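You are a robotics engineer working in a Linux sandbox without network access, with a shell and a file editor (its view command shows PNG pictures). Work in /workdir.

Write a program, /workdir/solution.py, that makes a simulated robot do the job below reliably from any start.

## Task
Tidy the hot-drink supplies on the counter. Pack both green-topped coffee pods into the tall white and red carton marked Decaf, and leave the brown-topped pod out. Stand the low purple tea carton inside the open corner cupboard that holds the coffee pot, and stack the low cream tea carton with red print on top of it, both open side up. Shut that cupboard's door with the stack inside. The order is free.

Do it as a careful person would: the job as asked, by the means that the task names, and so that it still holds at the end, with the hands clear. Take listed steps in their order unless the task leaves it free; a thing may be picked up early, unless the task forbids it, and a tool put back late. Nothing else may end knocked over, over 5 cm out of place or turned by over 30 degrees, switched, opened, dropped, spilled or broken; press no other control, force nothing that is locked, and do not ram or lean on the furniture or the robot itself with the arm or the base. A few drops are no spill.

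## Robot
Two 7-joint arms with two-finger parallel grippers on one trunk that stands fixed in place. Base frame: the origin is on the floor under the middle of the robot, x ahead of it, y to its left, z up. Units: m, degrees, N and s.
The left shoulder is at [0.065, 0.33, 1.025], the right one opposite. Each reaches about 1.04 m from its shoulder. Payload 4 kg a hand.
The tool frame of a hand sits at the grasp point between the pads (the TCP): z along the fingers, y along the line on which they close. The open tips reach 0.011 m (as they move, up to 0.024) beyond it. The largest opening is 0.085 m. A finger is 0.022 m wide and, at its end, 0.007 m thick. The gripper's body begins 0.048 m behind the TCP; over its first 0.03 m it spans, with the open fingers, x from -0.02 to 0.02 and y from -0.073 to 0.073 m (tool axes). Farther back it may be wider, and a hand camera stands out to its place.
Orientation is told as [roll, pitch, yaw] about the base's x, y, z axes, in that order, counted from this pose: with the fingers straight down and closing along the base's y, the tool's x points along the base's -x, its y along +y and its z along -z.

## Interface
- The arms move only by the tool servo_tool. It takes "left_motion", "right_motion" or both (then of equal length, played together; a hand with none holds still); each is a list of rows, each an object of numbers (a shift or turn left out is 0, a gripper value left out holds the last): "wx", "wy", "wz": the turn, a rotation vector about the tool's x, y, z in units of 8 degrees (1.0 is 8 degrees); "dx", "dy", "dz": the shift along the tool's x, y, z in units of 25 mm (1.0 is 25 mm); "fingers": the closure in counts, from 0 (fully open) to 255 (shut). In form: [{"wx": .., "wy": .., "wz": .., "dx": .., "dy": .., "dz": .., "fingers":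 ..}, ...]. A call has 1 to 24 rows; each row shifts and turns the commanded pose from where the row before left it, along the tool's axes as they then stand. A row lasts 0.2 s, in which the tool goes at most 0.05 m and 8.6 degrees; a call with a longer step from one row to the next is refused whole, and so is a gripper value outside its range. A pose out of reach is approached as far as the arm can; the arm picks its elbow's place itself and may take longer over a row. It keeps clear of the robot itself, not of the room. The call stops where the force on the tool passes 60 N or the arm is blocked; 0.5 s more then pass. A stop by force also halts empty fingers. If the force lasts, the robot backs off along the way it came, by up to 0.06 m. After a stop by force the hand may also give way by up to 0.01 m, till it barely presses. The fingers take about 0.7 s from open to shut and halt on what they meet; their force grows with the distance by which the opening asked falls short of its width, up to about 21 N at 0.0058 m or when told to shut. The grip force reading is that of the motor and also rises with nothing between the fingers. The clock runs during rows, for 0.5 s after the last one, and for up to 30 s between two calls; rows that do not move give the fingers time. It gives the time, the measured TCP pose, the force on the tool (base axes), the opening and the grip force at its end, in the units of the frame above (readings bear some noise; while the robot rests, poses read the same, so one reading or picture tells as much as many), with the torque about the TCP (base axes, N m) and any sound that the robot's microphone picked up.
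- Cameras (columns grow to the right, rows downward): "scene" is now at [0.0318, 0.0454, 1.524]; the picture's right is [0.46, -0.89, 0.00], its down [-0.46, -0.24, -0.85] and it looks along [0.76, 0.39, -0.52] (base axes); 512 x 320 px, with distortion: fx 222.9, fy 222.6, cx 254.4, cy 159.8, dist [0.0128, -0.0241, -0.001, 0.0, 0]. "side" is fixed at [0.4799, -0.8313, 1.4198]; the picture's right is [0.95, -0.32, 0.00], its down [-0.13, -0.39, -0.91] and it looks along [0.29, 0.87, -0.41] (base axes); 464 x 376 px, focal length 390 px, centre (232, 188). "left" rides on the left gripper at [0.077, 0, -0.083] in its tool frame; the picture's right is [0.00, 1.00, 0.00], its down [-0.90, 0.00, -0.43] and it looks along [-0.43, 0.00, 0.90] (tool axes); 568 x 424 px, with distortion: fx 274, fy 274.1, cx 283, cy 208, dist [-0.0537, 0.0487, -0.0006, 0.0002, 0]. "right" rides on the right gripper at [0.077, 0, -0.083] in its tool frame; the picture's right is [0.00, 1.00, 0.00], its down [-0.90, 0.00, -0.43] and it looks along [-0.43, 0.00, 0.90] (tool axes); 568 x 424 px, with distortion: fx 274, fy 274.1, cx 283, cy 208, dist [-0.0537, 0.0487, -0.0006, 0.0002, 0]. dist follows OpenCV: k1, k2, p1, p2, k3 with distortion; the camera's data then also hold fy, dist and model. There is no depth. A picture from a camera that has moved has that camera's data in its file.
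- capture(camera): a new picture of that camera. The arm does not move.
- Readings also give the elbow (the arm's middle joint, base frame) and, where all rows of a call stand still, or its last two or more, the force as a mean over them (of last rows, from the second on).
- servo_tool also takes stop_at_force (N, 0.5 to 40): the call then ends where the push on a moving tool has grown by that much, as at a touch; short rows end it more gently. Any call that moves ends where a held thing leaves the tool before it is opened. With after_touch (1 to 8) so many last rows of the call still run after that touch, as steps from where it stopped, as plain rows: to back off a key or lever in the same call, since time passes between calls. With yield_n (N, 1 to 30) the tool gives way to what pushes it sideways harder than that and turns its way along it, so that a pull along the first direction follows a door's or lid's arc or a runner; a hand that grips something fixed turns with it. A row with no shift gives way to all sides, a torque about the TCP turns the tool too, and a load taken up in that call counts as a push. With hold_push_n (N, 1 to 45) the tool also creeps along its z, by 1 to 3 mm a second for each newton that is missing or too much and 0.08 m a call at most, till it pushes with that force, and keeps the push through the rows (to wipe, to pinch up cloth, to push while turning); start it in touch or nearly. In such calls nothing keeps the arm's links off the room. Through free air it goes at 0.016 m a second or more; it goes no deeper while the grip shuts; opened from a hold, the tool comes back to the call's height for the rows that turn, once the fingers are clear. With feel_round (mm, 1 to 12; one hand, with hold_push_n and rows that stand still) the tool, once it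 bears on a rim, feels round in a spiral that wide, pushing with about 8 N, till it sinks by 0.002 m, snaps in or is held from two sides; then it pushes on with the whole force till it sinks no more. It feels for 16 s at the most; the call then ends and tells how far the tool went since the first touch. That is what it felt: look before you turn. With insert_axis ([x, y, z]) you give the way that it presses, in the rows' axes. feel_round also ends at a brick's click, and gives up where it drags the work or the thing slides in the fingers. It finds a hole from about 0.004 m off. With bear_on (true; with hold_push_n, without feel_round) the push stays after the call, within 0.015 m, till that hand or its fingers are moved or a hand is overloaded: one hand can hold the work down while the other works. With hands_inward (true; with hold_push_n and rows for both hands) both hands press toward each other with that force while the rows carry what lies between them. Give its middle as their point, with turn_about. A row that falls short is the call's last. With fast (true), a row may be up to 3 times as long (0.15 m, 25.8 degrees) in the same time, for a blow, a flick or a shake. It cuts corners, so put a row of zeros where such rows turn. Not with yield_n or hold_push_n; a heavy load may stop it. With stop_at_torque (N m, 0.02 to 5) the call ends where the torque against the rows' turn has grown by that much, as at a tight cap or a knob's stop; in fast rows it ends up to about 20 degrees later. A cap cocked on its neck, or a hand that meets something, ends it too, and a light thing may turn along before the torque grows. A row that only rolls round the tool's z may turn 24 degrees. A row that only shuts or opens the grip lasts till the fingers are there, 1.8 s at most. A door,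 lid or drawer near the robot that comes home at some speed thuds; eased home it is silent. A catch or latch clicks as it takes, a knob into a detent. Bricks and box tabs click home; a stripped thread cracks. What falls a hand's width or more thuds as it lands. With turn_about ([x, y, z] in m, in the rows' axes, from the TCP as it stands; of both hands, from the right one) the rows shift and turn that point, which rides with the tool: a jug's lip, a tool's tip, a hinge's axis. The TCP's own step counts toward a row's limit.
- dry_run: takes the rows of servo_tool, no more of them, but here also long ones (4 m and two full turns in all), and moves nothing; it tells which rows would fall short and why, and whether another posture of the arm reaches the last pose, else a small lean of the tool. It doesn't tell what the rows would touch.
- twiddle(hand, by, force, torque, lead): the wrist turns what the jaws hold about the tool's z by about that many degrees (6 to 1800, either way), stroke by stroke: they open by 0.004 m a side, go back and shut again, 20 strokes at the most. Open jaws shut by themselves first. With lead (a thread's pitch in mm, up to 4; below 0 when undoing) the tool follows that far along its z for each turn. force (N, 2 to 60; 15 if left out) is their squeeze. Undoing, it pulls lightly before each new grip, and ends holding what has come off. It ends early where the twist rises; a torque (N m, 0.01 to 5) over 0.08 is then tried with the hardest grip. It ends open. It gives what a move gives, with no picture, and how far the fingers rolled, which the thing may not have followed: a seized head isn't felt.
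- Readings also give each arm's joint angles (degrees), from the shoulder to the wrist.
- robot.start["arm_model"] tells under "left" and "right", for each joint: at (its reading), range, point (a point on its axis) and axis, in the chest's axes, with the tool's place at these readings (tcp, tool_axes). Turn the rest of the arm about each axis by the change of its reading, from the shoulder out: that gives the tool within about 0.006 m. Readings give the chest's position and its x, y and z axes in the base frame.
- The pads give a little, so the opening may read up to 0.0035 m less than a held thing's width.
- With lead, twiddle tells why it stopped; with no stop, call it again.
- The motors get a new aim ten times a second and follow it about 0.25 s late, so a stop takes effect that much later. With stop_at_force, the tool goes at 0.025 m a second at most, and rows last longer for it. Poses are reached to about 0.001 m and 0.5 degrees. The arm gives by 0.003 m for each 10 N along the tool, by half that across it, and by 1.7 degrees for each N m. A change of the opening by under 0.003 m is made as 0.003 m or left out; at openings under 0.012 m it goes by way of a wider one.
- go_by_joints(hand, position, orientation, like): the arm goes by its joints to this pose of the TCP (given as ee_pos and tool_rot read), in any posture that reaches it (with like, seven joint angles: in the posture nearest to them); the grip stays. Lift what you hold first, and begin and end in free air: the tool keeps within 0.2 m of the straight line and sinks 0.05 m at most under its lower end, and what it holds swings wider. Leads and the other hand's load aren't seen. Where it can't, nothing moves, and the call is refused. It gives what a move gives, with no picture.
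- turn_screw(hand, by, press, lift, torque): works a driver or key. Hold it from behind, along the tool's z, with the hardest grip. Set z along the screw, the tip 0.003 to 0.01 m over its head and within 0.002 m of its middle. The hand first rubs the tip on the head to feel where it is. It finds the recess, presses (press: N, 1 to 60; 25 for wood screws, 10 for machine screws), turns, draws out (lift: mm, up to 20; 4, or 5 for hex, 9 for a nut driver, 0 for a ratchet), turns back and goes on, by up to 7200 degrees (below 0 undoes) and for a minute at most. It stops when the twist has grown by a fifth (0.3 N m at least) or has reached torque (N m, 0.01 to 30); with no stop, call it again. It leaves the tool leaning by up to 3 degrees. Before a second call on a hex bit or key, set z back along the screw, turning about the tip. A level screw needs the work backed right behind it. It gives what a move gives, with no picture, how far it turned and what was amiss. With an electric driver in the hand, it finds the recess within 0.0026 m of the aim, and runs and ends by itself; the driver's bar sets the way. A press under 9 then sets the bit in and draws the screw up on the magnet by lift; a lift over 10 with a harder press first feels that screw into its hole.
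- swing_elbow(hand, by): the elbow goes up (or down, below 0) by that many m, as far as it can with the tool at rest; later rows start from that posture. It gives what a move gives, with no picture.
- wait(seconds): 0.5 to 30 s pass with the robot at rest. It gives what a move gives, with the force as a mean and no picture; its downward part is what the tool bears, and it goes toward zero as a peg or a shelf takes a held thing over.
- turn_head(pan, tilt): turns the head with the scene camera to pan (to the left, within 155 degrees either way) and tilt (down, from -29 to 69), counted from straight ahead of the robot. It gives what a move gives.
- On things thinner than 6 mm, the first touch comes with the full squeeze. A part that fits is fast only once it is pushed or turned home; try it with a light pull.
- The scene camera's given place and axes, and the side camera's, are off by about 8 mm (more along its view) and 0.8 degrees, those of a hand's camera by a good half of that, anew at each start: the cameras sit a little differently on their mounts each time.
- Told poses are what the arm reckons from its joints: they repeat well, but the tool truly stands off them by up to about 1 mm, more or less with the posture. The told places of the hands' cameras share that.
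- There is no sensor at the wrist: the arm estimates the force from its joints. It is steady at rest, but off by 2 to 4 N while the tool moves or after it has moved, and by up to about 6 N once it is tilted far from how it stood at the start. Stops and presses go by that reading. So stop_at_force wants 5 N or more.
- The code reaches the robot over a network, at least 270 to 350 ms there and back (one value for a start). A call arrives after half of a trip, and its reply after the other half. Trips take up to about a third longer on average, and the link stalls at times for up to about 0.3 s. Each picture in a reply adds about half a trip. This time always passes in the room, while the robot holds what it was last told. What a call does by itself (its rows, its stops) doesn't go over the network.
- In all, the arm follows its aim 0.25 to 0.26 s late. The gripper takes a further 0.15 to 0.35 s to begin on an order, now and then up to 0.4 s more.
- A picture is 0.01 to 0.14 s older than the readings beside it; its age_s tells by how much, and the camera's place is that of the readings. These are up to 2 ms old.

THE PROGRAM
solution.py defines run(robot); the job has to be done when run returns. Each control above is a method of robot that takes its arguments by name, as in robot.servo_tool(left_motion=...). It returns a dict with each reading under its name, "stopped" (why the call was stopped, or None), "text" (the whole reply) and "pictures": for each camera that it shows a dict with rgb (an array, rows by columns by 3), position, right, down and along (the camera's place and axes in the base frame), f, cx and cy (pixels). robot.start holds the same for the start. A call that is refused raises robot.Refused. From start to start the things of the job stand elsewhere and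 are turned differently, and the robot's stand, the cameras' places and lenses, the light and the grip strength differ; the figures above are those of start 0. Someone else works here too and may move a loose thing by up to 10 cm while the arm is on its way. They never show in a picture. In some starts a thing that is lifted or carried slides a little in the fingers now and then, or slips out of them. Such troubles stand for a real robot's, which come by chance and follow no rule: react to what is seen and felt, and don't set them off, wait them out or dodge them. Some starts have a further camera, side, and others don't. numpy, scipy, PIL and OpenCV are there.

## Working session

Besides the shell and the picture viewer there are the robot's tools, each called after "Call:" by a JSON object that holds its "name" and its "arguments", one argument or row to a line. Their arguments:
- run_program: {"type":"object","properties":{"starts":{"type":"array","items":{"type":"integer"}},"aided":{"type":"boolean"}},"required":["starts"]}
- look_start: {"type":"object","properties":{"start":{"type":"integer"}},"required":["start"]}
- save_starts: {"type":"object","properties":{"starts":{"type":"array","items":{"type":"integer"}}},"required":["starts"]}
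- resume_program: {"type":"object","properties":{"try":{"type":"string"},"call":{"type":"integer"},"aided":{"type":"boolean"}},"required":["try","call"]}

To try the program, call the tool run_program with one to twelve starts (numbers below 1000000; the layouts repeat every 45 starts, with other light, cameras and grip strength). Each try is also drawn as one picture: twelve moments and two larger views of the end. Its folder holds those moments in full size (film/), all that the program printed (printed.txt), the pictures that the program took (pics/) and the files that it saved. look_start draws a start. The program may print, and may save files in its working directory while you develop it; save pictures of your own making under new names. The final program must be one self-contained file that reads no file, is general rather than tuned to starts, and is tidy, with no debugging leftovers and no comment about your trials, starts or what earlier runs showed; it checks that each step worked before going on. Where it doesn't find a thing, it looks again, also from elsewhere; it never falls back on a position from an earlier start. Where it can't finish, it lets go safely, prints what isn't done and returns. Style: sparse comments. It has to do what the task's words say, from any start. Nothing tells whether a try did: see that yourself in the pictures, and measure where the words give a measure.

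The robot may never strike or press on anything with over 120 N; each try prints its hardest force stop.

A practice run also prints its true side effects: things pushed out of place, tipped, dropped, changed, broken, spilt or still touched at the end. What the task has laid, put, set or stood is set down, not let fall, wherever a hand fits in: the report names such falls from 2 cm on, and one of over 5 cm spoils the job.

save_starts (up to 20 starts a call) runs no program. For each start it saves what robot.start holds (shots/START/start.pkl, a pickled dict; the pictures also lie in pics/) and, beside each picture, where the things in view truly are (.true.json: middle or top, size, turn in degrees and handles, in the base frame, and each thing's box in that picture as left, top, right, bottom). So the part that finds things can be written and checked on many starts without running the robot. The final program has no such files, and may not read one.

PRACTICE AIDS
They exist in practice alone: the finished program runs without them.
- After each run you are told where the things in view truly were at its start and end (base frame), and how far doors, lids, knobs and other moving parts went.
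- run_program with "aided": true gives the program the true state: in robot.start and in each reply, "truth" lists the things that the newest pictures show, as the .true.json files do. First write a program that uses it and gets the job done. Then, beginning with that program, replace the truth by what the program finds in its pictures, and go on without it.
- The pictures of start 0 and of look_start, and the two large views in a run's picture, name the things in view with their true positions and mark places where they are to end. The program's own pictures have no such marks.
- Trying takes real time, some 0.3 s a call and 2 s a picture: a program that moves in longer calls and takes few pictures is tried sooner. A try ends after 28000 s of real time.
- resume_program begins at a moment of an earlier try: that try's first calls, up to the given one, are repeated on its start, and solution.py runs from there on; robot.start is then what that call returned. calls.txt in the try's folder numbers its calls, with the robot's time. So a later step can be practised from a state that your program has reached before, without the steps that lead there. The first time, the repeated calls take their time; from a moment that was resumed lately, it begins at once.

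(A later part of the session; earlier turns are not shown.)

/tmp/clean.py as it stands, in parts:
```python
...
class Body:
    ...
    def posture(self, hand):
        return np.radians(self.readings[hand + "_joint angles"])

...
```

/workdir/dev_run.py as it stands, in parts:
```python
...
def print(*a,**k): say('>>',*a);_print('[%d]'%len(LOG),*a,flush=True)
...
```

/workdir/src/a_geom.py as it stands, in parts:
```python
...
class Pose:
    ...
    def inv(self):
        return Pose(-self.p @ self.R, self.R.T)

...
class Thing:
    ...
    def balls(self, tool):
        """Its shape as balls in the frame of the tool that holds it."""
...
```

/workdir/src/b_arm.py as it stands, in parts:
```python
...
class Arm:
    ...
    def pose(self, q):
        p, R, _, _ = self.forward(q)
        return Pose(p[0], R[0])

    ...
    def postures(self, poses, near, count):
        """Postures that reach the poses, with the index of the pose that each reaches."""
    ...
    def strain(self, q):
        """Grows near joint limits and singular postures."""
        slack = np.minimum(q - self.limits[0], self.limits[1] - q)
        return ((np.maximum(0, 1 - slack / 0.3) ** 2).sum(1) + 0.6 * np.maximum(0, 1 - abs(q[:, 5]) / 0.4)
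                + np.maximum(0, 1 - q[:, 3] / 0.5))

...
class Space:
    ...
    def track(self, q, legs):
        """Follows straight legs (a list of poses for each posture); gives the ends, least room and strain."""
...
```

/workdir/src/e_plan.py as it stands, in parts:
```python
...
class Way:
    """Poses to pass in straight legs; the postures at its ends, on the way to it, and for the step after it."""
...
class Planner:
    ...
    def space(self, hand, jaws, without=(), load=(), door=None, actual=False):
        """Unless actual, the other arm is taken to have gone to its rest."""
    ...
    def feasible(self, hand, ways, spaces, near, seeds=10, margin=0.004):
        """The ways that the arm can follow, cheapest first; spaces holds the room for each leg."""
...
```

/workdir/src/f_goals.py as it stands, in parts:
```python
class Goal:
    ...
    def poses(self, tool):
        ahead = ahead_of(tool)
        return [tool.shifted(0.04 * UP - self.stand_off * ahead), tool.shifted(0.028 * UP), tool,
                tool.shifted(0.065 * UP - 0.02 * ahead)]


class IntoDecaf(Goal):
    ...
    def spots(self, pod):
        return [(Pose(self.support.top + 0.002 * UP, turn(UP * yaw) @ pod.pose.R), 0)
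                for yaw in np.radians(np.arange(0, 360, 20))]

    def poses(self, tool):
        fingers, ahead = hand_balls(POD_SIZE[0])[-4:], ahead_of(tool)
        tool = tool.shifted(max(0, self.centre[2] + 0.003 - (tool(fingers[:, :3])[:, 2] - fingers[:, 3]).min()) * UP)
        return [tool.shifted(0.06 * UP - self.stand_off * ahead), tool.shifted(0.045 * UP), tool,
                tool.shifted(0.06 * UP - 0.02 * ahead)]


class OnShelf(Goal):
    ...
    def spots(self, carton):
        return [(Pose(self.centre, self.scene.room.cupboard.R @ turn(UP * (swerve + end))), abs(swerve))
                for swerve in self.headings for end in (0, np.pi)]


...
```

```bash
cd /workdir; cat src/f_goals.py src/g_job.py
```

```text
class Goal:
    """Where a thing is to be let go. Its poses run: stand-off, above the spot, at it, hand withdrawn."""
    support, rests, hidden, exact, jaws, stand_off = None, True, False, False, FULL_OPENING, 0.02

    def __init__(self, scene, centre):
        self.scene, self.centre = scene, centre

    @property
    def frame(self):
        return self.support.pose if self.support else self.scene.room.cupboard

    def within_reach(self, arm):
        return np.linalg.norm(self.centre - arm.shoulder) < 1.1

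    def poses(self, tool):
        ahead = ahead_of(tool)
        return [tool.shifted(0.04 * UP - self.stand_off * ahead), tool.shifted(0.028 * UP), tool,
                tool.shifted(0.065 * UP - 0.02 * ahead)]


class IntoDecaf(Goal):
    rests, jaws, stand_off = False, 0.062, 0.11

    def __init__(self, scene):
        self.support = scene.find("decaf")
        super().__init__(scene, self.support.top)

    def spots(self, pod):
        return [(Pose(self.support.top + 0.002 * UP, turn(UP * yaw) @ pod.pose.R), 0)
                for yaw in np.radians(np.arange(0, 360, 20))]

    def poses(self, tool):
        fingers, ahead = hand_balls(POD_SIZE[0])[-4:], ahead_of(tool)
        tool = tool.shifted(max(0, self.centre[2] + 0.003 - (tool(fingers[:, :3])[:, 2] - fingers[:, 3]).min()) * UP)
        return [tool.shifted(0.06 * UP - self.stand_off * ahead), tool.shifted(0.045 * UP), tool,
                tool.shifted(0.06 * UP - 0.02 * ahead)]


class OnShelf(Goal):
    exact, stand_off = True, 0.19

    def __init__(self, scene, headings):
        super().__init__(scene, scene.room.cupboard((*STACK_SPOT, SHELF_Z + TEA_SIZE[2] / 2)))
        self.headings = headings

    def spots(self, carton):
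        return [(Pose(self.centre, self.scene.room.cupboard.R @ turn(UP * (swerve + end))), abs(swerve))
                for swerve in self.headings for end in (0, np.pi)]


class OnPurple(Goal):
    hidden, exact, stand_off = True, True, 0.19

    def __init__(self, scene):
        self.support = scene.find("purple")
        super().__init__(scene, self.support.top)

    def spots(self, carton):
        return [(self.support.pose * Pose.flat(0, 0, end, TEA_SIZE[2]), 0) for end in (0, np.pi)]


class OnWorktop(Goal):
    def __init__(self, scene, choices):
        super().__init__(scene, choices[0][0].p)
        self.choices = choices

    def within_reach(self, arm):
        return True

    def spots(self, thing):
        turns = np.radians((0, 90, 180, 270) if thing.is_pod else (0, 180))
        tilt = thing.pose.R if thing.is_pod else np.eye(3)
        return [(Pose(spot.p, spot.R @ turn(UP * angle) @ tilt), cost)
                for spot, cost in self.choices for angle in turns]


class Mover:
    """Takes the arms from place to place, and their cameras to where they can see."""

    def __init__(self, body, scene, planner):
        self.body, self.scene, self.planner = body, scene, planner

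    def travel(self, hand, way, space, path, by_joints):
        """Leads the hand along the path if the arm can trail after it, else goes joint by joint."""
        body, trace = self.body, space.arm.trace(path, 0.022, 0.09)
        end, least, strain = space.track(path[:1], [trace])
        wanted, stopped = min(0.02, space.room(path).min() - 0.004), None
        if not by_joints and least[0] > wanted and strain[0] < 1 and self.planner.works_from(hand, way, end[0]):
            stopped = body.follow(hand, trace)
        else:
            for q in space.corners(path):
                stopped = body.swing(hand, q)
                if stopped or abs(body.posture(hand) - q).max() > 0.25:
                    break
        if stopped and "nothing moved" not in stopped:
            raise Failed(f"the {hand} arm was {stopped}")
        return self.planner.works_from(hand, way, body.posture(hand))

    def glide(self, hand, goal, step=0.015):
        stopped = self.body.glide(hand, goal, step)
        if stopped:
            raise Failed(f"the {hand} hand was {stopped}")

    def touch(self, hand, goal, force, step=0.005):
        """Goes toward the goal until something is in the way; tells how far short of it that was."""
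        if self.body.glide(hand, goal, step, stop_at_force=force) is None:
            return None
        return self.body.pose(hand).gap(goal)[0]

    def reach(self, hand, ways):
        """Takes the empty hand to the start of the first way that it can get to."""
        space, tries = self.planner.space(hand, self.body.opening(hand), actual=True), 0
        for way, margin in itertools.product(ways[:4], (0.03, 0.02, 0.012, 0.012)):
            path = space.route(self.body.posture(hand), way.first, margin)
            if path is None and margin < 0.02 and not tries:
                path = way.path
            if path is not None:
                if self.travel(hand, way, space, path, tries % 2):
                    return way
                tries += 1
        raise Failed(f"there is no free way for the {hand} arm")

    def rise(self, hand):
        """Takes the hand up and back from whatever lies round it."""
        tool, q = self.body.pose(hand), self.body.posture(hand)[None]
        space = self.planner.space(hand, self.body.opening(hand), actual=True)
        space.loose = []
        for up, back in ((0.1, 0.03), (0.065, 0.08), (0.035, 0.12)):
            legs = [tool.shifted(up * UP), tool.shifted(up * UP - back * ahead_of(tool))]
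            if space.track(q, [legs])[1][0] > min(0.005, space.room(q)[0] - 0.003):
                for leg in legs:
                    self.body.glide(hand, leg)
                return

    def park(self, hand):
        planner = self.planner
        if planner.parkings[hand] and abs(self.body.posture(hand) - planner.rests[hand]).max() > 0.05:
            self.reach(hand, planner.parkings[hand])
            planner.rests[hand] = self.body.posture(hand)

    def view(self, target, facing, pitch, distance=0.4):
        """A picture of the target, taken as nearly from the given direction as an arm can."""
        options = [(ways[0].cost, hand, ways) for hand in HANDS
                   for ways in [self.planner.viewpoints(hand, target, facing, distance, np.radians(pitch))] if ways]
        for _, hand, ways in sorted(options, key=lambda option: option[0]):
            try:
                self.park(other_hand(hand))
                self.reach(hand, ways)
            except Failed as failure:
                print(failure)
                continue
            self.body.set_jaws(hand, FULL_OPENING)
            return [self.scene.look(hand)]
        return []

    def survey(self, stations):
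        worktop = self.scene.room.worktop
        return [view for x, y, z, swerve, pitch in stations
                for view in self.view(worktop((x, y, COUNTER_Z + z)), worktop.yaw + np.radians(swerve), pitch)]

    def view_cupboard(self):
        cupboard = self.scene.room.cupboard
        return [view for swerve, x in ((25, 0.03), (-5, 0.0))
                for view in self.view(cupboard((x, -0.04, 0.99)), cupboard.yaw + np.radians(swerve), 15)]


class Handler(Mover):
    """Picks things up and sets them down."""
    held = None

    def squeeze(self, hand, grip):
        """Shuts the jaws in small steps, so that they hold firmly without crushing."""
        body, (narrowest, widest) = self.body, grip.widths
        if widest < 0.012:
            return body.set_jaws(hand, 0)
        body.set_jaws(hand, min(widest, body.asked[hand]))
        # Jaws that are set to just the thing's width press hard, so the first step goes well past it.
        for opening in np.arange(min(widest - 0.0073, body.asked[hand] - 0.0034), narrowest - 0.008, -0.0034):
            body.set_jaws(hand, opening)
            if body.grip_force(hand) > 9 and body.opening(hand) > opening + 0.002:
                return

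    def holds(self, hand, grip):
        return self.body.grip_force(hand) > 2.5 and grip.widths[0] < self.body.opening(hand) < grip.widths[1]

    def disturbed(self, hand, thing, refine):
        planned, views = thing.pose, [self.scene.look(hand)]
        moved = self.scene.follow_up(views, thing, refine)
        return self.scene.watch(views, thing) or moved or planned.gap(thing.pose)[1] > 0.15

    def pick(self, hand, thing, way):
        """Takes hold of the thing and lifts it; gives up without a touch if things are not where they were."""
        body, scene, grip = self.body, self.scene, way.aim
        seat = grip.tool.inv() * thing.pose
        body.set_jaws(hand, grip.jaws)
        self.reach(hand, [way])
        if self.disturbed(hand, thing, True):
            return False
        stand_off, above, tool, lifted = pick_poses(thing.pose * seat.inv())
        self.glide(hand, above)
        try:
            if self.disturbed(hand, thing, False):
                self.glide(hand, stand_off)
                return False
            if self.touch(hand, tool, 10) is not None:
                raise Failed(f"the fingers met something on their way to the {thing.name}")
            view = scene.look(hand)
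            if scene.follow_up([view], thing, False):
                raise Failed(f"the {thing.name} is not between the fingers")
            marks, seat = imprint(view, thing), body.pose(hand).inv() * thing.pose
            self.squeeze(hand, grip)
            if not self.holds(hand, grip):
                raise Failed(f"the jaws did not close properly on the {thing.name}")
        except Failed:
            body.set_jaws(hand, grip.jaws)
            self.rise(hand)
            raise
        self.held = Hold(hand, thing, grip, marks, seat, seat, seat)
        self.glide(hand, lifted, 0.01)
        return True

    def open_up(self):
        """Opens the jaws on a thing whose place is no longer sure."""
        held, self.held = self.held, None
        self.body.set_jaws(held.hand, held.grip.jaws)
        self.scene.lose(held.thing)

    def check_hold(self, strict=False):
        """Updates where the held thing sits between the fingers; gives the picture with it blanked out."""
        held, body = self.held, self.body
        hand, thing = held.hand, held.thing
        tool = body.pose(hand)
        thing.pose = tool * held.seat
        if not self.holds(hand, held.grip):
            self.open_up()
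            raise Failed(f"the {thing.name} has slipped out of the fingers")
        if body.grip_force(hand) < 8:
            self.squeeze(hand, held.grip)
        view = self.scene.look(hand)
        seen, score = track(held.marks, view, tool, held.seen)
        if score > 0.13:
            held.seen, pose = seen, tool * seen
            level = turn(np.cross(pose.R[:, 2], thing.pose.R[:, 2]))
            levelled = Pose(tool.p + level @ (pose.p - tool.p), level @ pose.R)
            thing.pose = Pose(pose.p, thing.pose.R) if thing.is_pod else levelled
            held.seat = tool.inv() * thing.pose
        slid, tilted = held.taken.gap(held.seat)[0] > 0.018, held.taken.gap(held.seen)[1] > 0.16
        if strict and (slid or tilted or score < 0.1):
            raise Failed(f"the {thing.name} has shifted in the fingers")
        view.hide((tool * held.seen)(SHAPES[thing.kind].points))
        return [view]

    def bring(self, goal, planned=None):
        """Carries the held thing to the goal's stand-off."""
        body, hand, thing, tries = self.body, self.held.hand, self.held.thing, 0
        for way in (way for near in (planned, body.posture(hand)) if near is not None
                    for way in self.planner.places(hand, thing, body.pose(hand), goal, near)[:3]):
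            thing.pose = body.pose(hand) * self.held.seat
            space, path = self.planner.carry(hand, thing, body.pose(hand), body.posture(hand), way.first)
            if path is not None:
                if self.travel(hand, way, space, path, tries % 2):
                    return way
                tries += 1
        raise Failed(f"there is no way to carry the {thing.name}")

    def glance(self):
        """Turns the hand aside for a picture past the carton that it holds."""
        hand, thing = self.held.hand, self.held.thing
        tool = self.body.pose(hand)
        space = self.planner.space(hand, FULL_OPENING, [thing], thing.balls(tool))
        for angle in np.radians((-28, 28, -18, 18)):
            aside = spun(tool, tool.p, angle)
            if space.track(self.body.posture(hand)[None], [[aside]])[1][0] > 0.01:
                self.glide(hand, aside)
                views = self.check_hold(True)
                self.glide(hand, tool)
                return views
        return []

    def descend(self, hand, tool, beyond):
        """Lowers the hand until something bears it; tells how far above the tool's pose, or None if nothing did."""
        for force in (5, 8):
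            short = self.touch(hand, tool.shifted(-beyond * UP), force, 0.004)
            if short is None or short < beyond + 0.004:
                break
        return None if short is None else short - beyond

    def line_up(self, goal, planned):
        """Brings the held thing before its goal; gives the spot for it, unless things have moved meanwhile."""
        scene, thing = self.scene, self.held.thing
        way, before = self.bring(goal, planned), goal.frame
        views = self.check_hold(goal.exact) + (self.glance() if goal.hidden else [])
        moved = scene.watch(views, thing, goal.support)
        if goal.support:
            scene.follow_up(views, goal.support)
        spot = goal.frame * before.inv() * way.aim
        shift, twist = way.poses[2].gap(goal.poses(spot * self.held.seat.inv())[2])
        return spot if not moved and shift < 0.015 and twist < 0.15 else None

    def lower(self, goal, spot):
        """Takes the held thing down to its spot; tells whether it is there, and otherwise backs off."""
        held, down = self.held, False
        hand, thing = held.hand, held.thing
        stand_off, above, tool, _ = goal.poses(spot * held.seat.inv())
        try:
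            self.glide(hand, above, 0.012)
            self.check_hold()
            stand_off, above, tool, _ = goal.poses(spot * held.seat.inv())
            self.glide(hand, above)
            short = self.descend(hand, tool, 0.03 if goal.rests else 0)
            if short is None and goal.rests and self.holds(hand, held.grip):
                raise Failed(f"nothing bears the {thing.name}")
            if short is not None and short > (0.02 if goal.rests else 0.008):
                raise Failed(f"the {thing.name} met something before it was down")
            down = goal.rests or self.scene.over_mouth(self.check_hold()[0], goal.support)
            return down
        finally:
            if not down:
                if self.held and not self.holds(hand, held.grip):
                    self.open_up()
                for pose in (above.shifted(0.012 * UP), stand_off):
                    self.body.glide(hand, pose, 0.012)

    def place(self, goal, planned):
        held = self.held
        self.scene.watch(self.check_hold(goal.exact), held.thing)
        for attempt in range(5):
            spot = self.line_up(goal, None if attempt else planned)
            if spot and self.lower(goal, spot):
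                break
            if not self.held:
                raise Failed(f"the {held.thing.name} has slipped out of the fingers")
        else:
            raise Failed(f"the {held.thing.name} could not be lined up")
        stand_off, _, _, clear = goal.poses(spot * held.seat.inv())
        held.thing.pose, self.held = spot, None
        self.body.set_jaws(held.hand, held.grip.jaws if goal.rests else goal.jaws)
        self.glide(held.hand, clear)
        self.glide(held.hand, Pose(np.r_[stand_off.p[:2], clear.p[2]], clear.R))

    def let_go(self):
        """Sets down whatever is still held, on free worktop, and takes the hand away."""
        if self.held is None:
            return
        held, body = self.held, self.body
        hand, thing = held.hand, held.thing
        thing.pose = body.pose(hand) * held.seat
        try:
            if self.holds(hand, held.grip):
                self.glide(hand, self.bring(OnWorktop(self.scene, self.planner.refuges(thing))).poses[1], 0.012)
        except Failed as failure:
            print(failure)
        thing.pose = body.pose(hand) * held.seat
        if self.holds(hand, held.grip):
            self.descend(hand, body.pose(hand).shifted((COUNTER_Z + thing.size[2] / 2 - thing.pose.p[2]) * UP), 0.03)
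        self.open_up()
        self.rise(hand)


class Job(Handler):
    def __init__(self, robot):
        body = Body(robot)
        scene = Scene(body)
        super().__init__(body, scene, Planner(body, scene))
        self.packed, self.shut = 0, False

    def get_bearings(self):
        """Finds the furniture and calibrates the cameras; gives the pictures of the worktop and the cupboard."""
        body, scene = self.body, self.scene
        pictures = body.robot.start["pictures"]
        views = scene.views({camera: pictures[camera] for camera in pictures if camera != "side"})
        for angle in (0.5, -1.0, None):
            if scene.locate_room(views):
                break
            if angle is None:
                raise Failed("the cupboard could not be found")
            for hand in HANDS:
                self.glide(hand, spun(body.pose(hand), body.pose(hand).p, angle))
                views.append(scene.look(hand))
        self.planner.choose_rests()
        around = self.survey(STATIONS)
        scene.settle_room(views + around)
        inside = self.view_cupboard()
        scene.settle_room(inside)
        return around + inside

    def missing(self):
        scene = self.scene
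        return ([kind + " carton" for kind in ("purple", "cream", "decaf") if not scene.find(kind)]
                + ["green pod"] * (2 - self.packed - len(scene.all("green"))))

    def take_stock(self, views):
        self.scene.take_stock(views, 2 - self.packed)
        if self.missing() or not self.scene.find("brown"):
            self.scene.take_stock(views + self.survey(MORE_STATIONS), 2 - self.packed)
        self.packed = min(self.packed, 2 - len(self.scene.all("green")))

    def stack_stands(self):
        scene = self.scene
        purple, cream = scene.find("purple"), scene.find("cream")
        return purple and cream and scene.on_shelf(purple) and scene.on_shelf(cream) and scene.stacked(cream, purple)

    def left_to_do(self):
        """The things that are not yet where they belong, each with its goal if that is ready."""
        scene = self.scene
        todo = [(pod, IntoDecaf(scene)) for pod in scene.all("green") if scene.find("decaf")]
        purple, cream = scene.find("purple"), scene.find("cream")
        if purple and not scene.on_shelf(purple):
            if cream and cream.pose.p[2] > purple.top[2]:
                return todo + [(cream, None)]
            return todo + [(purple, OnShelf(scene, self.planner.stack_headings()))] + ([(cream, None)] if cream else [])
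        return todo + ([(cream, OnPurple(scene))] if purple and cream and not self.stack_stands() else [])

    def next_move(self, todo):
        """A move straight to a goal, or else to a place from which the goal can be reached."""
        planner = self.planner
        for thing, goal in todo:
            plan = goal and planner.transfer(thing, planner.firm_grips, goal)
            if plan:
                return thing, goal, plan
        for thing, goal in todo:
            stations = planner.stations(thing, goal or OnShelf(self.scene, [0]))
            plan = stations and planner.transfer(thing, planner.any_grips, OnWorktop(self.scene, stations))
            if plan:
                return thing, OnWorktop(self.scene, stations), plan
        return None

    def move(self, thing, goal, plan):
        scene, (hand, way) = self.scene, plan
        self.park(other_hand(hand))
        try:
            if not self.pick(hand, thing, way):
                return
        except Failed:
            self.planner.failed_grips.append(way.aim.tool)
            raise
        self.place(goal, way.sequel)
        views = [scene.look(hand)]
        if goal.rests:
            scene.follow_up(views, thing)
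            return
        scene.things.remove(thing)
        self.packed += 1
        stray = scene.stray_pod(views)
        if stray:
            scene.things.append(stray)
            self.packed -= 1
        scene.follow_up(views, goal.support)

    def tidy(self):
        self.take_stock(self.get_bearings())
        checked, dead_ends = True, 0
        for _ in range(36):
            todo = self.left_to_do()
            if checked and not todo:
                break
            move = self.next_move(todo)
            if move:
                checked = False
                try:
                    self.move(*move)
                    continue
                except Failed as failure:
                    print(failure)
                    self.let_go()
            elif todo:
                dead_ends += 1
                if dead_ends > 3:
                    break
            self.take_stock(self.survey(STATIONS) + self.view_cupboard())
            checked = True
        if self.stack_stands():
            self.shut_door()

    def push_door(self):
        body, room = self.body, self.scene.room
        for hand in HANDS:
            self.park(hand)
        hand, way = self.planner.door_stroke()
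        stroke, start = way.aim, room.door_angle
        body.set_jaws(hand, 0)
        self.reach(hand, [way])
        for leg in (1, 2, 3):
            if body.glide(hand, way.poses[leg], 0.012):
                for pose in way.poses[leg - 1::-1]:
                    body.glide(hand, pose)
                raise Failed("the hand could not get round the door")
        self.glide(hand, stroke.pose(start, 0.012), 0.008)
        body.sounds = ""
        angles = np.arange(start, max(stroke.end, np.radians(7)), -np.radians(1.5))
        stopped = body.follow(hand, map(stroke.pose, angles))
        for force in (12, 24, 42) if stroke.end == 0 and not stopped else ():
            if "click" not in body.sounds:
                self.touch(hand, stroke.pose(0, -0.025), force, 0.003)
        room.door_angle = min(np.linspace(0, start, 100), key=lambda angle: stroke.pose(angle).gap(body.pose(hand))[0])
        body.glide(hand, stroke.pose(room.door_angle, 0.06))

    def shut_door(self):
        room = self.scene.room
        for _ in range(5):
            try:
                self.push_door()
            except Failed as failure:
                print(failure)
            pushed = room.door_angle
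            views = self.view(room.cupboard((0, -0.04, 0.99)), room.cupboard.yaw + 0.2, 15)
            seen = self.scene.door_angle(views) if views else pushed
            room.door_angle = seen if seen is not None else pushed if pushed > 0.6 else DOOR_OPEN
            self.shut = max(pushed, room.door_angle) < 0.05
            if self.shut:
                return

    def finish(self):
        """Clears the hands and says what is not done."""
        try:
            self.let_go()
            for hand in self.planner.rests:
                self.park(hand)
        except Failed as failure:
            print(failure)
        undone = [f"the {name} was not found" for name in self.missing()]
        undone += ["a green pod is not in the Decaf carton"] * (2 - self.packed)
        undone += [] if self.stack_stands() else ["the tea cartons are not stacked in the cupboard"]
        undone += [] if self.shut else ["the cupboard's door is not shut"]
        print("Not done: " + "; ".join(undone) if undone else "Done.")


def run(robot):
    job = Job(robot)
    try:
        job.tidy()
    except Exception as failure:
        print(failure)
    job.finish()
```

```bash
cd /workdir; cat rp.py; cat runs/031_start129/log.txt | head -80; cat src/b_arm.py
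```

```text
"""replay: python rp.py run [stop_call] ; with PROF=1 profiles. Leaves job in globals for `exec`ed extra script."""
import os,sys,pickle,time
os.environ['OMP_NUM_THREADS']=os.environ['OPENBLAS_NUM_THREADS']='1'
RUN=sys.argv[1];STOP=int(sys.argv[2]) if len(sys.argv)>2 else 10**9
exec(compile(open(RUN+'/solution.py').read(),RUN+'/solution.py','exec'))
class Stop(BaseException): pass
class Fake:
    class Refused(Exception): pass
    def __init__(s):
        s.start=pickle.load(open(RUN+'/start.pkl','rb'));s.L=pickle.load(open(RUN+'/log.pkl','rb'));s.i=0
    def __getattr__(s,name):
        if name.startswith('_'): raise AttributeError(name)
        def f(**a):
            if s.i>=min(STOP,len(s.L)): raise Stop()
            c,r=s.L[s.i]
            if c!=name: print('DIVERGED',s.i,c,name);raise Stop()
            s.i+=1;return {k:v for k,v in r.items() if k!='args'}
        return f
robot=Fake();job=Job(robot)
def go():
    try: job.tidy()
    except Stop: pass
if os.environ.get('PROF'):
    import cProfile,pstats
    cProfile.run('go()','/tmp/prof');pstats.Stats('/tmp/prof').sort_stats('cumulative').print_stats("solution.py",60)
else: go()
if len(sys.argv)>3: exec(open(sys.argv[3]).read())
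[21 t65 r94] room e [ 1. -6.] -0.0
[25 t76 r110] room e [2. 3.] 0.1
[25 t76 r128] stock 9 views; decaf [ 0.45 -0.5   0.96] e[ 1 -2  0]-1; purple [ 0.36 -0.23  0.93] e[ 1 -1  0]0; cream [ 0.16 -0.08  0.93] e[-1  0  0]0; brown [ 0.36 -0.53  0.91] e[ 1 -2  0]; green [ 0.1  -0.16  0.91] e[ 0 -1  0]; green [ 0.11 -0.61  0.91] e[ 0 -2  0]
[25 t76 r130] move green pod IntoDecaf right 48 0.078 0.49
[30 t112 r170]    follow green m5.2 e[ 0 -2  0] 
[32 t114 r174]    follow green m5.0 e[ 0 -2  0] 
[34 t118 r180]    follow green m3.3 e[ 0 -2  0] 
[36 t122 r184]    squeeze 0.0484 18.1
[38 t124 r188]    hold s0.36 e[ 0 -2  1] F18 slid 1 turned 0
[38 t124 r188] >> there is no way to carry the green pod
[41 t131 r200]    descend 1
[68 t200 r300] stock 9 views; decaf [ 0.45 -0.5   0.96] e[ 1 -2  0]-1; purple [ 0.36 -0.23  0.93] e[ 1 -1  0]1; cream [ 0.16 -0.08  0.93] e[0 0 0]0; brown [ 0.36 -0.53  0.91] e[ 1 -2  0]; green [ 0.11 -0.61  0.91] e[ 0 -2  0]; green [ 0.1  -0.24  0.91] e[ 0 -1  0]
[68 t200 r301] move green pod IntoDecaf right 48 0.078 0.50
[72 t214 r322]    follow green m5.6 e[ 0 -1  0] 
[74 t217 r326]    follow green m5.3 e[ 0 -1  0] 
[76 t220 r332]    follow green m3.8 e[ 0 -1  0] 
[78 t224 r338]    squeeze 0.0484 17.3
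[80 t226 r343]    hold s0.37 e[ 0 -1  1] F18 slid 1 turned 0
[82 t232 r355]    hold s0.35 e[ 0 -1  0] F17 slid 1 turned 0
[82 t232 r356]    follow decaf m3.9 e[ 0 -2  0]-1 
[84 t236 r364]    hold s0.31 e[ 0 -1  0] F17 slid 1 turned 0
[86 t241 r374]    descend None
[87 t241 r375]    hold s0.31 e[0 0 1] F17 slid 2 turned 0
[88 t243 r379]    heard thud
[91 t247 r386]    follow decaf m4.4 e[-1 -2  0]-1 
[91 t247 r387] move green pod IntoDecaf right 38 0.078 0.46
[94 t255 r401]    follow green m5.9 e[ 0 -1  0] 
[96 t257 r404]    follow green m4.9 e[ 0 -1  0] 
[98 t260 r411]    follow green m3.6 e[ 0 -1  0] 
[100 t264 r415]    squeeze 0.0488 17.6
[102 t266 r420]    hold s0.38 e[ 0 -2  1] F18 slid 1 turned 0
[105 t273 r436]    hold s0.41 e[-1 -1  1] F18 slid 1 turned 0
[105 t273 r436]    follow decaf m4.0 e[-1 -2  0]-1 
[107 t277 r444]    hold s0.40 e[ 0 -2  1] F17 slid 1 turned 0
[109 t282 r452]    descend None
[110 t282 r453]    hold s0.39 e[-1 -2  1] F18 slid 1 turned 1
[111 t284 r457]    heard thud
[114 t288 r463]    follow decaf m5.1 e[ 0 -3  0]-1 
[114 t288 r465] move purple carton OnWorktop right 39 0.085 0.13
[117 t296 r476]    follow purple m7.2 e[ 1 -2  0]1 
[119 t298 r479]    follow purple m6.8 e[ 1 -2  0]1 
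[121 t301 r485]    follow purple m4.9 e[ 1 -2  0]1 
[123 t305 r491]    squeeze 0.0643 11.1
[125 t307 r496]    hold s0.37 e[ 2 -1 -2]0 F11 slid 3 turned 1
[131 t318 r521]    hold s0.29 e[ 1 -2 -2]0 F11 slid 4 turned 1
[133 t321 r527]    hold s0.29 e[ 1 -2 -2]0 F11 slid 3 turned 1
[135 t326 r536]    descend -2
[139 t330 r544]    follow purple m7.8 e[ 0 -2  0]-1 
[139 t330 r545] move purple carton OnShelf left 55 0.085 0.37
[143 t347 r570]    follow purple m7.4 e[ 1 -2  0]-1 
[145 t349 r573]    follow purple m4.6 e[ 1 -2  0]-1 
[147 t353 r579]    follow purple m5.0 e[ 1 -2  0]-1 
[149 t356 r584]    squeeze 0.0648 11.0
[151 t358 r590]    hold s0.42 e[ 1 -2 -2]-1 F11 slid 4 turned 1
[154 t366 r608]    hold s0.36 e[ 3 -1 -2]-0 F11 slid 3 turned 0
[156 t371 r619]    hold s0.32 e[ 3  1 -2]-1 F10 slid 4 turned 1
[158 t376 r630]    descend -4
[162 t383 r642]    follow purple m6.2 e[2 0 2]-1 
[162 t383 r642] move cream carton OnPurple left 39 0.085 0.81
[164 t390 r653]    follow cream m4.6 e[ 0 -1  0]1 
[166 t392 r656]    follow cream m6.1 e[ 0 -1  0]1 
[168 t396 r662]    follow cream m4.5 e[ 0 -1  0]1 
[170 t399 r667]    squeeze 0.0648 14.3
[172 t401 r672]    hold s0.46 e[ 0 -1  0]0 F14 slid 1 turned 0
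[174 t407 r686]    hold s0.40 e[0 0 0]-0 F14 slid 1 turned 0
[176 t410 r694]    hold s0.46 e[ 0  0 -1]-0 F14 slid 1 turned 0
[177 t414 r701]    follow purple m5.9 e[ 2 -1  2]-0 
[179 t418 r712]    hold s0.41 e[ 0 -1 -1]0 F14 slid 1 turned 0
[181 t423 r722]    descend -2
[185 t429 r734]    follow cream m7.0 e[ 0 -1 -1]0 
[205 t486 r824] stock 9 views; purple [0.27 0.4  0.95] e[ 2 -1  2]-0; cream [0.27 0.4  1.03] e[ 1  0 -1]0; decaf [ 0.45 -0.5   0.96] e[ 1 -2  0]-1; brown [ 0.36 -0.53  0.91] e[ 1 -2  0]
[206 t493 r834] door left [ 0.    1.13  0.75  1.4   1.12  0.6  -0.35 -1.57  0.64]
[217 t530 r899]    heard click
[218 t532 r903] door at 0.0
[221 t538 r914] door seen 0.017453292519943295
[222 t544 r922] >> Done.
[222 t544 r922] end


def hand_balls(opening):
    """The wrist, gripper and hand camera as balls (x, y, z, radius) in the tool's frame."""
    tip = 0.011 + 0.013 * np.sqrt(max(0.0, 1 - opening / FULL_OPENING))
    balls = [(0, 0, z, 0.041) for z in (-0.26, -0.22, -0.18, -0.14, -0.11)]
    balls += [(0.082, 0, -0.096, 0.033), (-0.043, 0, -0.118, 0.024), (0, 0, -0.074, 0.026)]
    for side in (-1, 1):
        y = side * opening / 2
        balls += [(0.06, side * 0.024, -0.157, 0.03), (0, side * 0.044, -0.076, 0.026),
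                  (0, y + side * 0.012, tip - 0.06, 0.02), (0, y + side * 0.006, tip - 0.036, 0.013)]
        balls += [(x, y + side * 0.0035, z, 0.0055) for x in (-0.007, 0.007) for z in (tip - 0.004, tip - 0.017)]
    return np.array(balls)


class Arm:
    """Kinematics of one arm; every method takes a batch of postures."""

    def __init__(self, start, hand):
        model = start["arm_model"][hand]
        chest = Pose(start["chest position"], np.transpose(start["chest axes"]))
        self.at, self.limits = np.radians(model["at"]), np.radians(model["range"]).T
        self.points = chest(model["point"])
        self.axes = model["axis"] @ chest.R.T
        self.axes /= np.linalg.norm(self.axes, axis=1, keepdims=True)
        self.skews = np.array([np.cross(np.eye(3), axis) for axis in self.axes])
        self.tool = chest * Pose(model["tcp"], Rotation.from_matrix(np.transpose(model["tool_axes"])).as_matrix())
        self.shoulder = np.r_[self.points[0, :2], self.points[1, 2]]
        self.random = np.random.default_rng(0)

    def forward(self, q):
        change = np.atleast_2d(q) - self.at
        n = len(change)
        sin, versin = np.sin(change)[..., None, None], 1 - np.cos(change)[..., None, None]
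        R, t = np.tile(np.eye(3), (n, 1, 1)), np.zeros((n, 3))
        points, axes = np.empty((2, n, 7, 3))
        for i, K in enumerate(self.skews):
            points[:, i], axes[:, i] = R @ self.points[i] + t, R @ self.axes[i]
            R = R @ (np.eye(3) + sin[:, i] * K + versin[:, i] * (K @ K))
            t = points[:, i] - R @ self.points[i]
        return R @ self.tool.p + t, R @ self.tool.R, points, axes

    def pose(self, q):
        p, R, _, _ = self.forward(q)
        return Pose(p[0], R[0])

    def converge(self, q, error, rows, iterations):
        """Damped least-norm steps on the chosen rows of the tool's shift and turn."""
        q = np.array(q, float, ndmin=2)
        weight = np.array([1, 1, 1, 0.3, 0.3, 0.3])[rows]
        for k in range(iterations + 1):
            p, R, points, axes = self.forward(q)
            e = error(p, R)[:, rows] * weight
            if k == iterations:
                return q, np.linalg.norm(e, axis=1)
            Jt = np.concatenate([np.cross(axes, p[:, None] - points), axes], 2)[..., rows] * weight
            step = (Jt @ np.linalg.solve(Jt.transpose(0, 2, 1) @ Jt + 2e-4 * np.eye(len(rows)), e[..., None]))[..., 0]
            step *= 0.45 / np.maximum(0.45, abs(step).max(1, keepdims=True))
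            q = np.clip(q + step, self.limits[0] + 0.04, self.limits[1] - 0.04)

    def solve(self, p, R, q, iterations):
        def error(at, axes):
            return np.c_[p - at, rotvec_of(R @ axes.transpose(0, 2, 1))]
        return self.converge(q, error, list(range(6)), iterations)

    def level(self, q, up, z):
        """The nearest postures that keep the tool's vector up upright, with the tool at height z."""
        def error(at, axes):
            return np.c_[(z - at[:, 2])[:, None] * UP, np.cross(axes @ up, UP)]
        return self.converge(q, error, [2, 3, 4], 6)

    def postures(self, poses, near, count):
        """Postures that reach the poses, with the index of the pose that each reaches."""
        index = np.repeat(np.arange(len(poses)), count)
        p, R = np.array([pose.p for pose in poses])[index], np.array([pose.R for pose in poses])[index]
        out = p - 0.3 * R[:, :, 2] - self.shoulder
        seeds = self.random.normal([0, 0.3, 0, 1.5, 0, 0.5, 0], [0.7, 0.4, 0.8, 0.3, 1.3, 0.8, 1.0], (len(p), 7))
        seeds[:, 0] += np.arctan2(out[:, 1], out[:, 0]) * np.sign(self.axes[0, 2])
        seeds[::count] = near
        within = np.linalg.norm(out, axis=1) < 0.76
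        if not within.any():
            return seeds[:0], index[:0]
        q, error = self.solve(p[within], R[within], np.clip(seeds[within], *self.limits), 22)
        return q[error < 3e-4], index[within][error < 3e-4]

    def link_balls(self, points):
        upper = points[:, None, 1] + np.linspace(0.3, 1, 5)[:, None] * (points[:, None, 3] - points[:, None, 1])
        fore = points[:, None, 3] + np.linspace(0.2, 1, 5)[:, None] * (points[:, None, 5] - points[:, None, 3])
        radii = np.array([0.06, 0.055, 0.06, 0.065, 0.072, 0.06, 0.05, 0.045, 0.05, 0.056])
        return np.concatenate([upper, fore], 1), radii

    def balls(self, q, opening):
        p, R, points, _ = self.forward(q)
        centres, radii = self.link_balls(points)
        hand = hand_balls(opening)
        return np.r_[np.c_[centres[0], radii], np.c_[Pose(p[0], R[0])(hand[:, :3]), hand[:, 3]]]

    def blocks(self, q):
        """This arm as an obstacle for the other one."""
        p, R, points, _ = self.forward(q)
        centres, radii = self.link_balls(points)
        hand = Pose(p[0], R[0])([(0, 0, -0.23), (0.025, 0, -0.16), (0.035, 0, -0.09), (0, 0, -0.03)])
        return [post(c, r, r) for c, r in zip([*centres[0], *hand], [*radii, 0.05, 0.08, 0.085, 0.065])]

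    def strain(self, q):
        """Grows near joint limits and singular postures."""
        slack = np.minimum(q - self.limits[0], self.limits[1] - q)
        return ((np.maximum(0, 1 - slack / 0.3) ** 2).sum(1) + 0.6 * np.maximum(0, 1 - abs(q[:, 5]) / 0.4)
                + np.maximum(0, 1 - q[:, 3] / 0.5))

    def trace(self, path, shift, angle):
        """The tool's poses along a path of postures, in even steps."""
        p, R, _, _ = self.forward(path)
        twists = np.linalg.norm(rotvec_of(R[:-1].transpose(0, 2, 1) @ R[1:]), axis=1)
        gone = np.r_[0, np.maximum(np.linalg.norm(np.diff(p, axis=0), axis=1) / shift, twists / angle).cumsum()]
        marks = np.linspace(0, gone[-1], int(gone[-1]) + 2)[1:]
        p, R, _, _ = self.forward(np.transpose([np.interp(marks, gone, joint) for joint in path.T]))
        return list(map(Pose, p, R))


class Space:
    """The room that one arm has: obstacles, the hand's shape and what it holds."""
    elbow_room = 0.008

    def __init__(self, arm, furniture, loose, opening, load=()):
        self.arm, self.furniture, self.loose = arm, furniture, loose
        self.hand = hand_balls(opening)
        self.tool = np.array([*self.hand, *load])

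    def room(self, q):
        """The least gap of each posture, less what the furniture and the arm's links want besides."""
        p, R, points, _ = self.arm.forward(q)
        links, link_radii = self.arm.link_balls(points)
        tool = p[:, None] + self.tool[:, :3] @ R.transpose(0, 2, 1)
        centres, radii = np.concatenate([links, tool], 1), np.r_[link_radii + self.elbow_room, self.tool[:, 3]]
        own = len(link_radii) + len(self.hand)
        trunk = [post(self.arm.shoulder - 0.14 * UP, 0.06, 0.2), post((-0.02, 0, 1.2), 0.11, 0.45)]
        folded = np.linalg.norm(tool[:, 2:8, None] - links[:, None, :4], axis=-1).min((1, 2)) - 0.11
        return np.min([clearance(self.furniture, centres, radii) - 0.008, clearance(self.loose, centres, radii),
                       (centres[:, :own, 2] - radii[:own]).min(1) - COUNTER_Z + 0.004, folded,
                       clearance(trunk[:1], centres[:, 7:], radii[7:]), clearance(trunk[1:], centres, radii)], 0)

    def track(self, q, legs):
        """Follows straight legs (a list of poses for each posture); gives the ends, least room and strain."""
        least, strain = self.room(q), self.arm.strain(q)
        for goals in zip(*legs):
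            p0, R0, _, _ = self.arm.forward(q)
            shift = np.array([goal.p for goal in goals]) - p0
            w = rotvec_of(R0.transpose(0, 2, 1) @ np.array([goal.R for goal in goals]))
            n = int(np.ceil(max(np.linalg.norm(shift, axis=1).max() / 0.02, np.linalg.norm(w, axis=1).max() / 0.1, 1)))
            for k in range(1, n + 1):
                bend = q[:, 5]
                q, error = self.arm.solve(p0 + shift * k / n, R0 @ turn(w * k / n), q, 3)
                least = np.minimum(least, np.where(error < 1e-3, self.room(q), -1))
                # Where the wrist passes through straight, the servo may swing the elbow anywhere.
                strain = np.maximum(strain, self.arm.strain(q) + (bend * q[:, 5] < 0))
        return q, least, strain

    def route(self, q0, q1, margin, up=None, over=None):
        """Postures from q0 to q1. With up, the load stays upright, and over(places, axes) tells where it may go."""
        arm = self.arm
        ends, tips = self.room([q0, q1]) - 0.003, arm.forward([q0, q1])[0]

        def legs(starts, stops):
            starts, stops = np.broadcast_arrays(np.atleast_2d(starts), np.atleast_2d(stops))
            n = int(np.clip(abs(stops - starts).max() / 0.04, 4, 70))
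            paths, good = np.linspace(starts, stops, n, axis=1), np.ones((len(starts), n), bool)
            if up is not None:
                heights = np.linspace(arm.forward(starts)[0][:, 2], arm.forward(stops)[0][:, 2], n, axis=1)
                upright, error = arm.level(paths.reshape(-1, 7), up, heights.ravel())
                paths[:, 1:-1], good = upright.reshape(paths.shape)[:, 1:-1], error.reshape(good.shape) < 0.006
                good[:, 1:] &= abs(np.diff(paths, axis=1)).max(2) < 0.3
            tcp, axes, _, _ = arm.forward(paths.reshape(-1, 7))
            wanted = np.minimum(margin, (ends + 0.15 * np.linalg.norm(tcp[:, None] - tips, axis=2)).min(1))
            free = (self.room(paths.reshape(-1, 7)) >= wanted) & (over(tcp, axes) if over else True)
            strides = np.linalg.norm(np.diff(tcp.reshape(-1, n, 3), axis=1), axis=2)
            length = (abs(np.diff(paths, axis=1)).max(2) + 3 * strides).sum(1)
            return paths, np.where((good & free.reshape(good.shape)).all(1), length, np.inf)

        def leaves(tree):
            return np.array([length for length, _ in tree]), np.array([path[-1] for _, path in tree])

        trees, tried = ([(0.0, q0[None])], [(0.0, q1[None])]), set()
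        for spread in (0, 0.25, 0.5, 0.5, 0.7, 0.7, 0.9):
            share = np.clip(arm.random.uniform(-0.2, 1.2, (120, 1)), 0, 1)
            scatter = arm.random.normal(0, spread, (120, 7)) * arm.random.uniform(0.3, 1, (120, 1))
            vias = np.clip(q0 + share * (q1 - q0) + scatter, arm.limits[0] + 0.3, arm.limits[1] - 0.3)
            if up is not None:
                heights = tips[0, 2] + share[:, 0] * (tips[1, 2] - tips[0, 2])
                vias = arm.level(vias, up, heights + arm.random.uniform(0, 0.25 * spread, 120))[0]
            vias = vias[self.room(vias) > min(margin, ends.min())]
            for tree in trees if spread and len(vias) else ():
                gone, nodes = leaves(tree)
                parent = (0.5 * gone[:, None] + 2 * abs(nodes[:, None] - vias).max(2)).argmin(0)
                tree += [(gone[i] + length, np.vstack([tree[i][1], path]))
                         for i, path, length in zip(parent, *legs(nodes[parent], vias)) if length < np.inf]
            (out, out_nodes), (back, back_nodes) = map(leaves, trees)
            guess = out[:, None] + 3 * abs(out_nodes[:, None] - back_nodes).max(2) + back
            shortest = zip(*np.unravel_index(np.argsort(guess, axis=None)[:900], guess.shape))
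            pairs = [pair for pair in shortest if pair not in tried][:80]
            if pairs:
                tried.update(pairs)
                i, j = np.transpose(pairs)
                across, length = legs(out_nodes[i], back_nodes[j])
                k = np.argmin(out[i] + length + back[j])
                if length[k] < np.inf:
                    return np.vstack([trees[0][i[k]][1], across[k], trees[1][j[k]][1][::-1]])
        return None

    def corners(self, path):
        """Drops the postures that lie on the straight way between their neighbours."""
        kept, i = [], 0
        tcp = self.arm.forward(path)[0]
        while i < len(path) - 1:
            for j in range(len(path) - 1, i, -1):
                chord = path[j] - path[i]
                share = np.clip((path[i:j + 1] - path[i]) @ chord / (chord @ chord + 1e-12), 0, 1)
                straight = path[i] + share[:, None] * chord
                if abs(straight - path[i:j + 1]).max() < 0.05 and \
                        abs(self.arm.forward(straight)[0] - tcp[i:j + 1]).max() < 0.007:
                    break
            kept.append(path[j])
            i = j
        return kept
```

```bash
cd /workdir; cat > /tmp/chk129.py <<'EOF'
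pl=job.planner;held=job.held;hand=held.hand;thing=held.thing
goal=IntoDecaf(job.scene);tool=job.body.pose(hand);near=job.body.posture(hand)
thing.pose=tool*held.seat
def places(seeds,margin):
    h, load = thing.pose.inv() * tool, thing.balls(tool)
    ways = [Way(goal.poses(spot * h), cost, spot) for spot, cost in goal.spots(thing)]
    bare = pl.space(hand, goal.jaws, [thing, None, goal.support])
    return pl.feasible(hand, ways, [pl.space(hand, goal.jaws, [thing, None], load), bare, bare], near, seeds, margin)
for seeds in (6,20,50):
    for m in (0.004,0.002,0.0,-0.004):
        w=places(seeds,m);print(seeds,m,len(w),[round(x.cost,2) for x in w[:4]])
EOF
python rp.py runs/031_start129 38 /tmp/chk129.py 2>&1 | tail -20
```

```text
[38] there is no way to carry the green pod
[38] 6 0.004 0 []
[38] 6 0.002 0 []
[38] 6 0.0 0 []
[38] 6 -0.004 0 []
[38] 20 0.004 0 []
[38] 20 0.002 0 []
[38] 20 0.0 0 []
[38] 20 -0.004 0 []
[38] 50 0.004 0 []
[38] 50 0.002 0 []
[38] 50 0.0 0 []
[38] 50 -0.004 0 []
```

```bash
cd /workdir; cat > /tmp/chk129.py <<'EOF'
pl=job.planner;held=job.held;hand=held.hand;thing=held.thing
goal=IntoDecaf(job.scene);tool=job.body.pose(hand);near=job.body.posture(hand)
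thing.pose=tool*held.seat
print('thing',thing.pose.p,'tool',tool.p, 'decaf',goal.support.top)
h, load = thing.pose.inv() * tool, thing.balls(tool)
ways = [Way(goal.poses(spot * h), cost, spot) for spot, cost in goal.spots(thing)]
bare = pl.space(hand, goal.jaws, [thing, None, goal.support]);full=pl.space(hand, goal.jaws, [thing, None], load)
arm=job.body.arms[hand]
first,index=arm.postures([w.poses[0] for w in ways],near,20)
print(len(first),sorted(set(index)))
q=first;least=full.room(q);strain=arm.strain(q)
print('0',(least>0).sum(),(strain<1.1).sum(),((least>0)&(strain<1.1)).sum())
for leg,sp in zip((1,2,3),(full,bare,bare)):
    q,room,tight=sp.track(q,[[ways[i].poses[leg]] for i in index])
    least=np.minimum(least,room);strain=np.maximum(strain,tight)
    print(leg,(least>0).sum(),(strain<1.1).sum(),((least>0)&(strain<1.1)).sum())
o=np.argsort(strain)[:12]
for k in o: print(index[k],round(least[k],3),round(strain[k],2),np.degrees(first[k]).round())
o=np.argsort(-least)[:12]
for k in o: print(index[k],round(least[k],3),round(strain[k],2),np.degrees(first[k]).round())
EOF
python rp.py runs/031_start129 38 /tmp/chk129.py 2>&1 | tail -40
```

```text
[38] there is no way to carry the green pod
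[38] thing [0.566 0.171 0.955] tool [0.566 0.168 0.979] decaf [ 0.918 -0.176  1.04 ]
[38] 75 [np.int64(13), np.int64(14), np.int64(15), np.int64(16)]
[38] 0 75 74 74
[38] 1 17 0 0
[38] 2 17 0 0
[38] 3 17 0 0
[38] 14 0.025 1.25 [ 43.  49.  79.  59. -65.  63.  23.]
[38] 14 0.025 1.25 [ 43.  48.  77.  59. -63.  62.  23.]
[38] 14 0.025 1.25 [ 42.  47.  75.  59. -61.  61.  22.]
[38] 14 0.025 1.29 [ 39.  43.  61.  59. -48.  55.  17.]
[38] 14 0.025 1.29 [ 38.  42.  59.  59. -46.  55.  17.]
[38] 14 0.025 1.33 [ 34.  39.  46.  59. -35.  51.  11.]
[38] 14 0.025 1.34 [ 33.  38.  42.  59. -31.  50.   9.]
[38] 14 0.025 1.34 [ 32.  38.  42.  59. -31.  50.   9.]
[38] 14 0.025 1.42 [ 24.  35.  22.  58. -13.  47.  -1.]
[38] 14 0.025 1.46 [20. 35. 14. 58. -5. 46. -5.]
[38] 14 0.025 1.53 [ 11.  35.  -5.  57.  12.  47. -14.]
[38] 14 0.025 1.55 [  8.  35. -10.  57.  17.  47. -17.]
[38] 14 0.025 1.53 [ 11.  35.  -5.  57.  12.  47. -14.]
[38] 14 0.025 1.55 [  8.  35. -10.  57.  17.  47. -17.]
[38] 14 0.025 1.56 [  6.  36. -15.  57.  21.  48. -19.]
[38] 14 0.025 1.46 [20. 35. 14. 58. -5. 46. -5.]
[38] 14 0.025 1.57 [  5.  36. -18.  57.  23.  48. -20.]
[38] 14 0.025 1.58 [  3.  37. -21.  57.  26.  49. -22.]
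[38] 14 0.025 1.59 [  2.  37. -23.  57.  28.  49. -23.]
[38] 14 0.025 1.42 [ 24.  35.  22.  58. -13.  47.  -1.]
[38] 14 0.025 2.23 [  -0.   38.  -30.   57. -146.  -50.  154.]
[38] 14 0.025 1.34 [ 32.  38.  42.  59. -31.  50.   9.]
[38] 14 0.025 1.34 [ 33.  38.  42.  59. -31.  50.   9.]
[38] 14 0.025 1.33 [ 34.  39.  46.  59. -35.  51.  11.]
```

```bash
cd /workdir; sed -n 1,60p src/a_geom.py; cat ed.py mk.sh an.sh
```

```text
"""Packs the decaf pods, stacks the tea cartons in the corner cupboard and shuts its door."""
import itertools
from dataclasses import dataclass
from functools import cached_property

import cv2
import numpy as np
from scipy.optimize import least_squares
from scipy.spatial.transform import Rotation

HANDS = ("left", "right")
UP = np.array([0.0, 0.0, 1.0])
FINGERS_DOWN = np.diag([-1.0, 1.0, -1.0])
FULL_OPENING = 0.085
LIFT = 0.045
CAMERA_AT = np.array([0.077, 0.0, -0.083])
SIGHT = np.array([-0.28, 0.0, 0.96])

COUNTER_Z = 0.89
SHELF_Z = 0.91
TEA_SIZE = np.array([0.14, 0.066, 0.078])
DECAF_SIZE = np.array([0.078, 0.078, 0.15])
POD_SIZE = np.array([0.049, 0.049, 0.04])
LID_RADIUS = 0.0232
GRANITE_TINT = np.array([1.1, 1.0, 0.78])
EDGE_UNIT = 1 / 3000
SURE = 1.3

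# The cupboard's frame: origin under the middle of its sill, x into it, y to the left.
OPENING_Y = (-0.175, 0.17)
OPENING_TOP = 1.29
HINGE = (-0.016, 0.188)
DOOR_WIDTH = 0.376
DOOR_FACES = (-0.003, 0.017)
DOOR_Z = (0.897, 1.304)
DOOR_OPEN = np.radians(95)
STACK_SPOT = (0.105, -0.055)
# The worktop's frame: origin at the right end of the diagonal edge, x toward the tiled wall.
WORKTOP = (-0.37, -0.146, -np.pi / 4)
WORKTOP_OUTLINE = np.array([(0, -0.733), (0, 0), (-0.28, 0.28), (-0.95, 0.28), (-0.95, 0.87), (0.02, 0.87),
                            (0.02, 0.5), (0.315, 0.2), (0.597, 0.2), (0.597, -0.733)])
# Places to look at, in the worktop's frame: x, y, height, and the hand's swerve and pitch in degrees.
STATIONS = [(0.2, -0.12, 0, -30, 40), (0.38, -0.35, 0.06, -35, 15), (0.2, -0.5, 0, -25, 40),
            (0.42, -0.55, 0.08, -10, 15), (0.2, -0.55, 0, 15, 40), (0.38, -0.3, 0.06, 25, 15), (0.2, -0.15, 0, 35, 40)]
MORE_STATIONS = [(0.5, -0.15, 0, -10, 25), (0.45, -0.6, 0, -45, 35), (0.5, -0.55, 0, 10, 45), (0.1, -0.35, 0, 0, 60),
                 (0.35, -0.3, 0, 0, 55), (0.3, 0.05, 0, 10, 40), (0.0, 0.3, 0, 45, 45)]


class Failed(Exception):
    """A step did not work out."""


def other_hand(hand):
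    return HANDS[1 - HANDS.index(hand)]


def heading(angle):
    return np.array([np.cos(angle), np.sin(angle), 0.0])


def rep(f,a,b,n=1):
    p='src/'+f+'.py' if not f.endswith('.py') else f
    s=open(p).read()
    assert s.count(a)==n,(f,s.count(a),a)
    open(p,'w').write(s.replace(a,b))
cat src/*.py $1 dev_run.py > solution.py
for r in runs/$1_*; do echo "== $r"; grep -h "MOVED\|WATCH\|LOWER\|missed\|>>\|no move\|heard\|low merit\|door \|move " $r/log.txt | cut -c1-130 | sed 's/ r[0-9]*\]/]/' ; done
```

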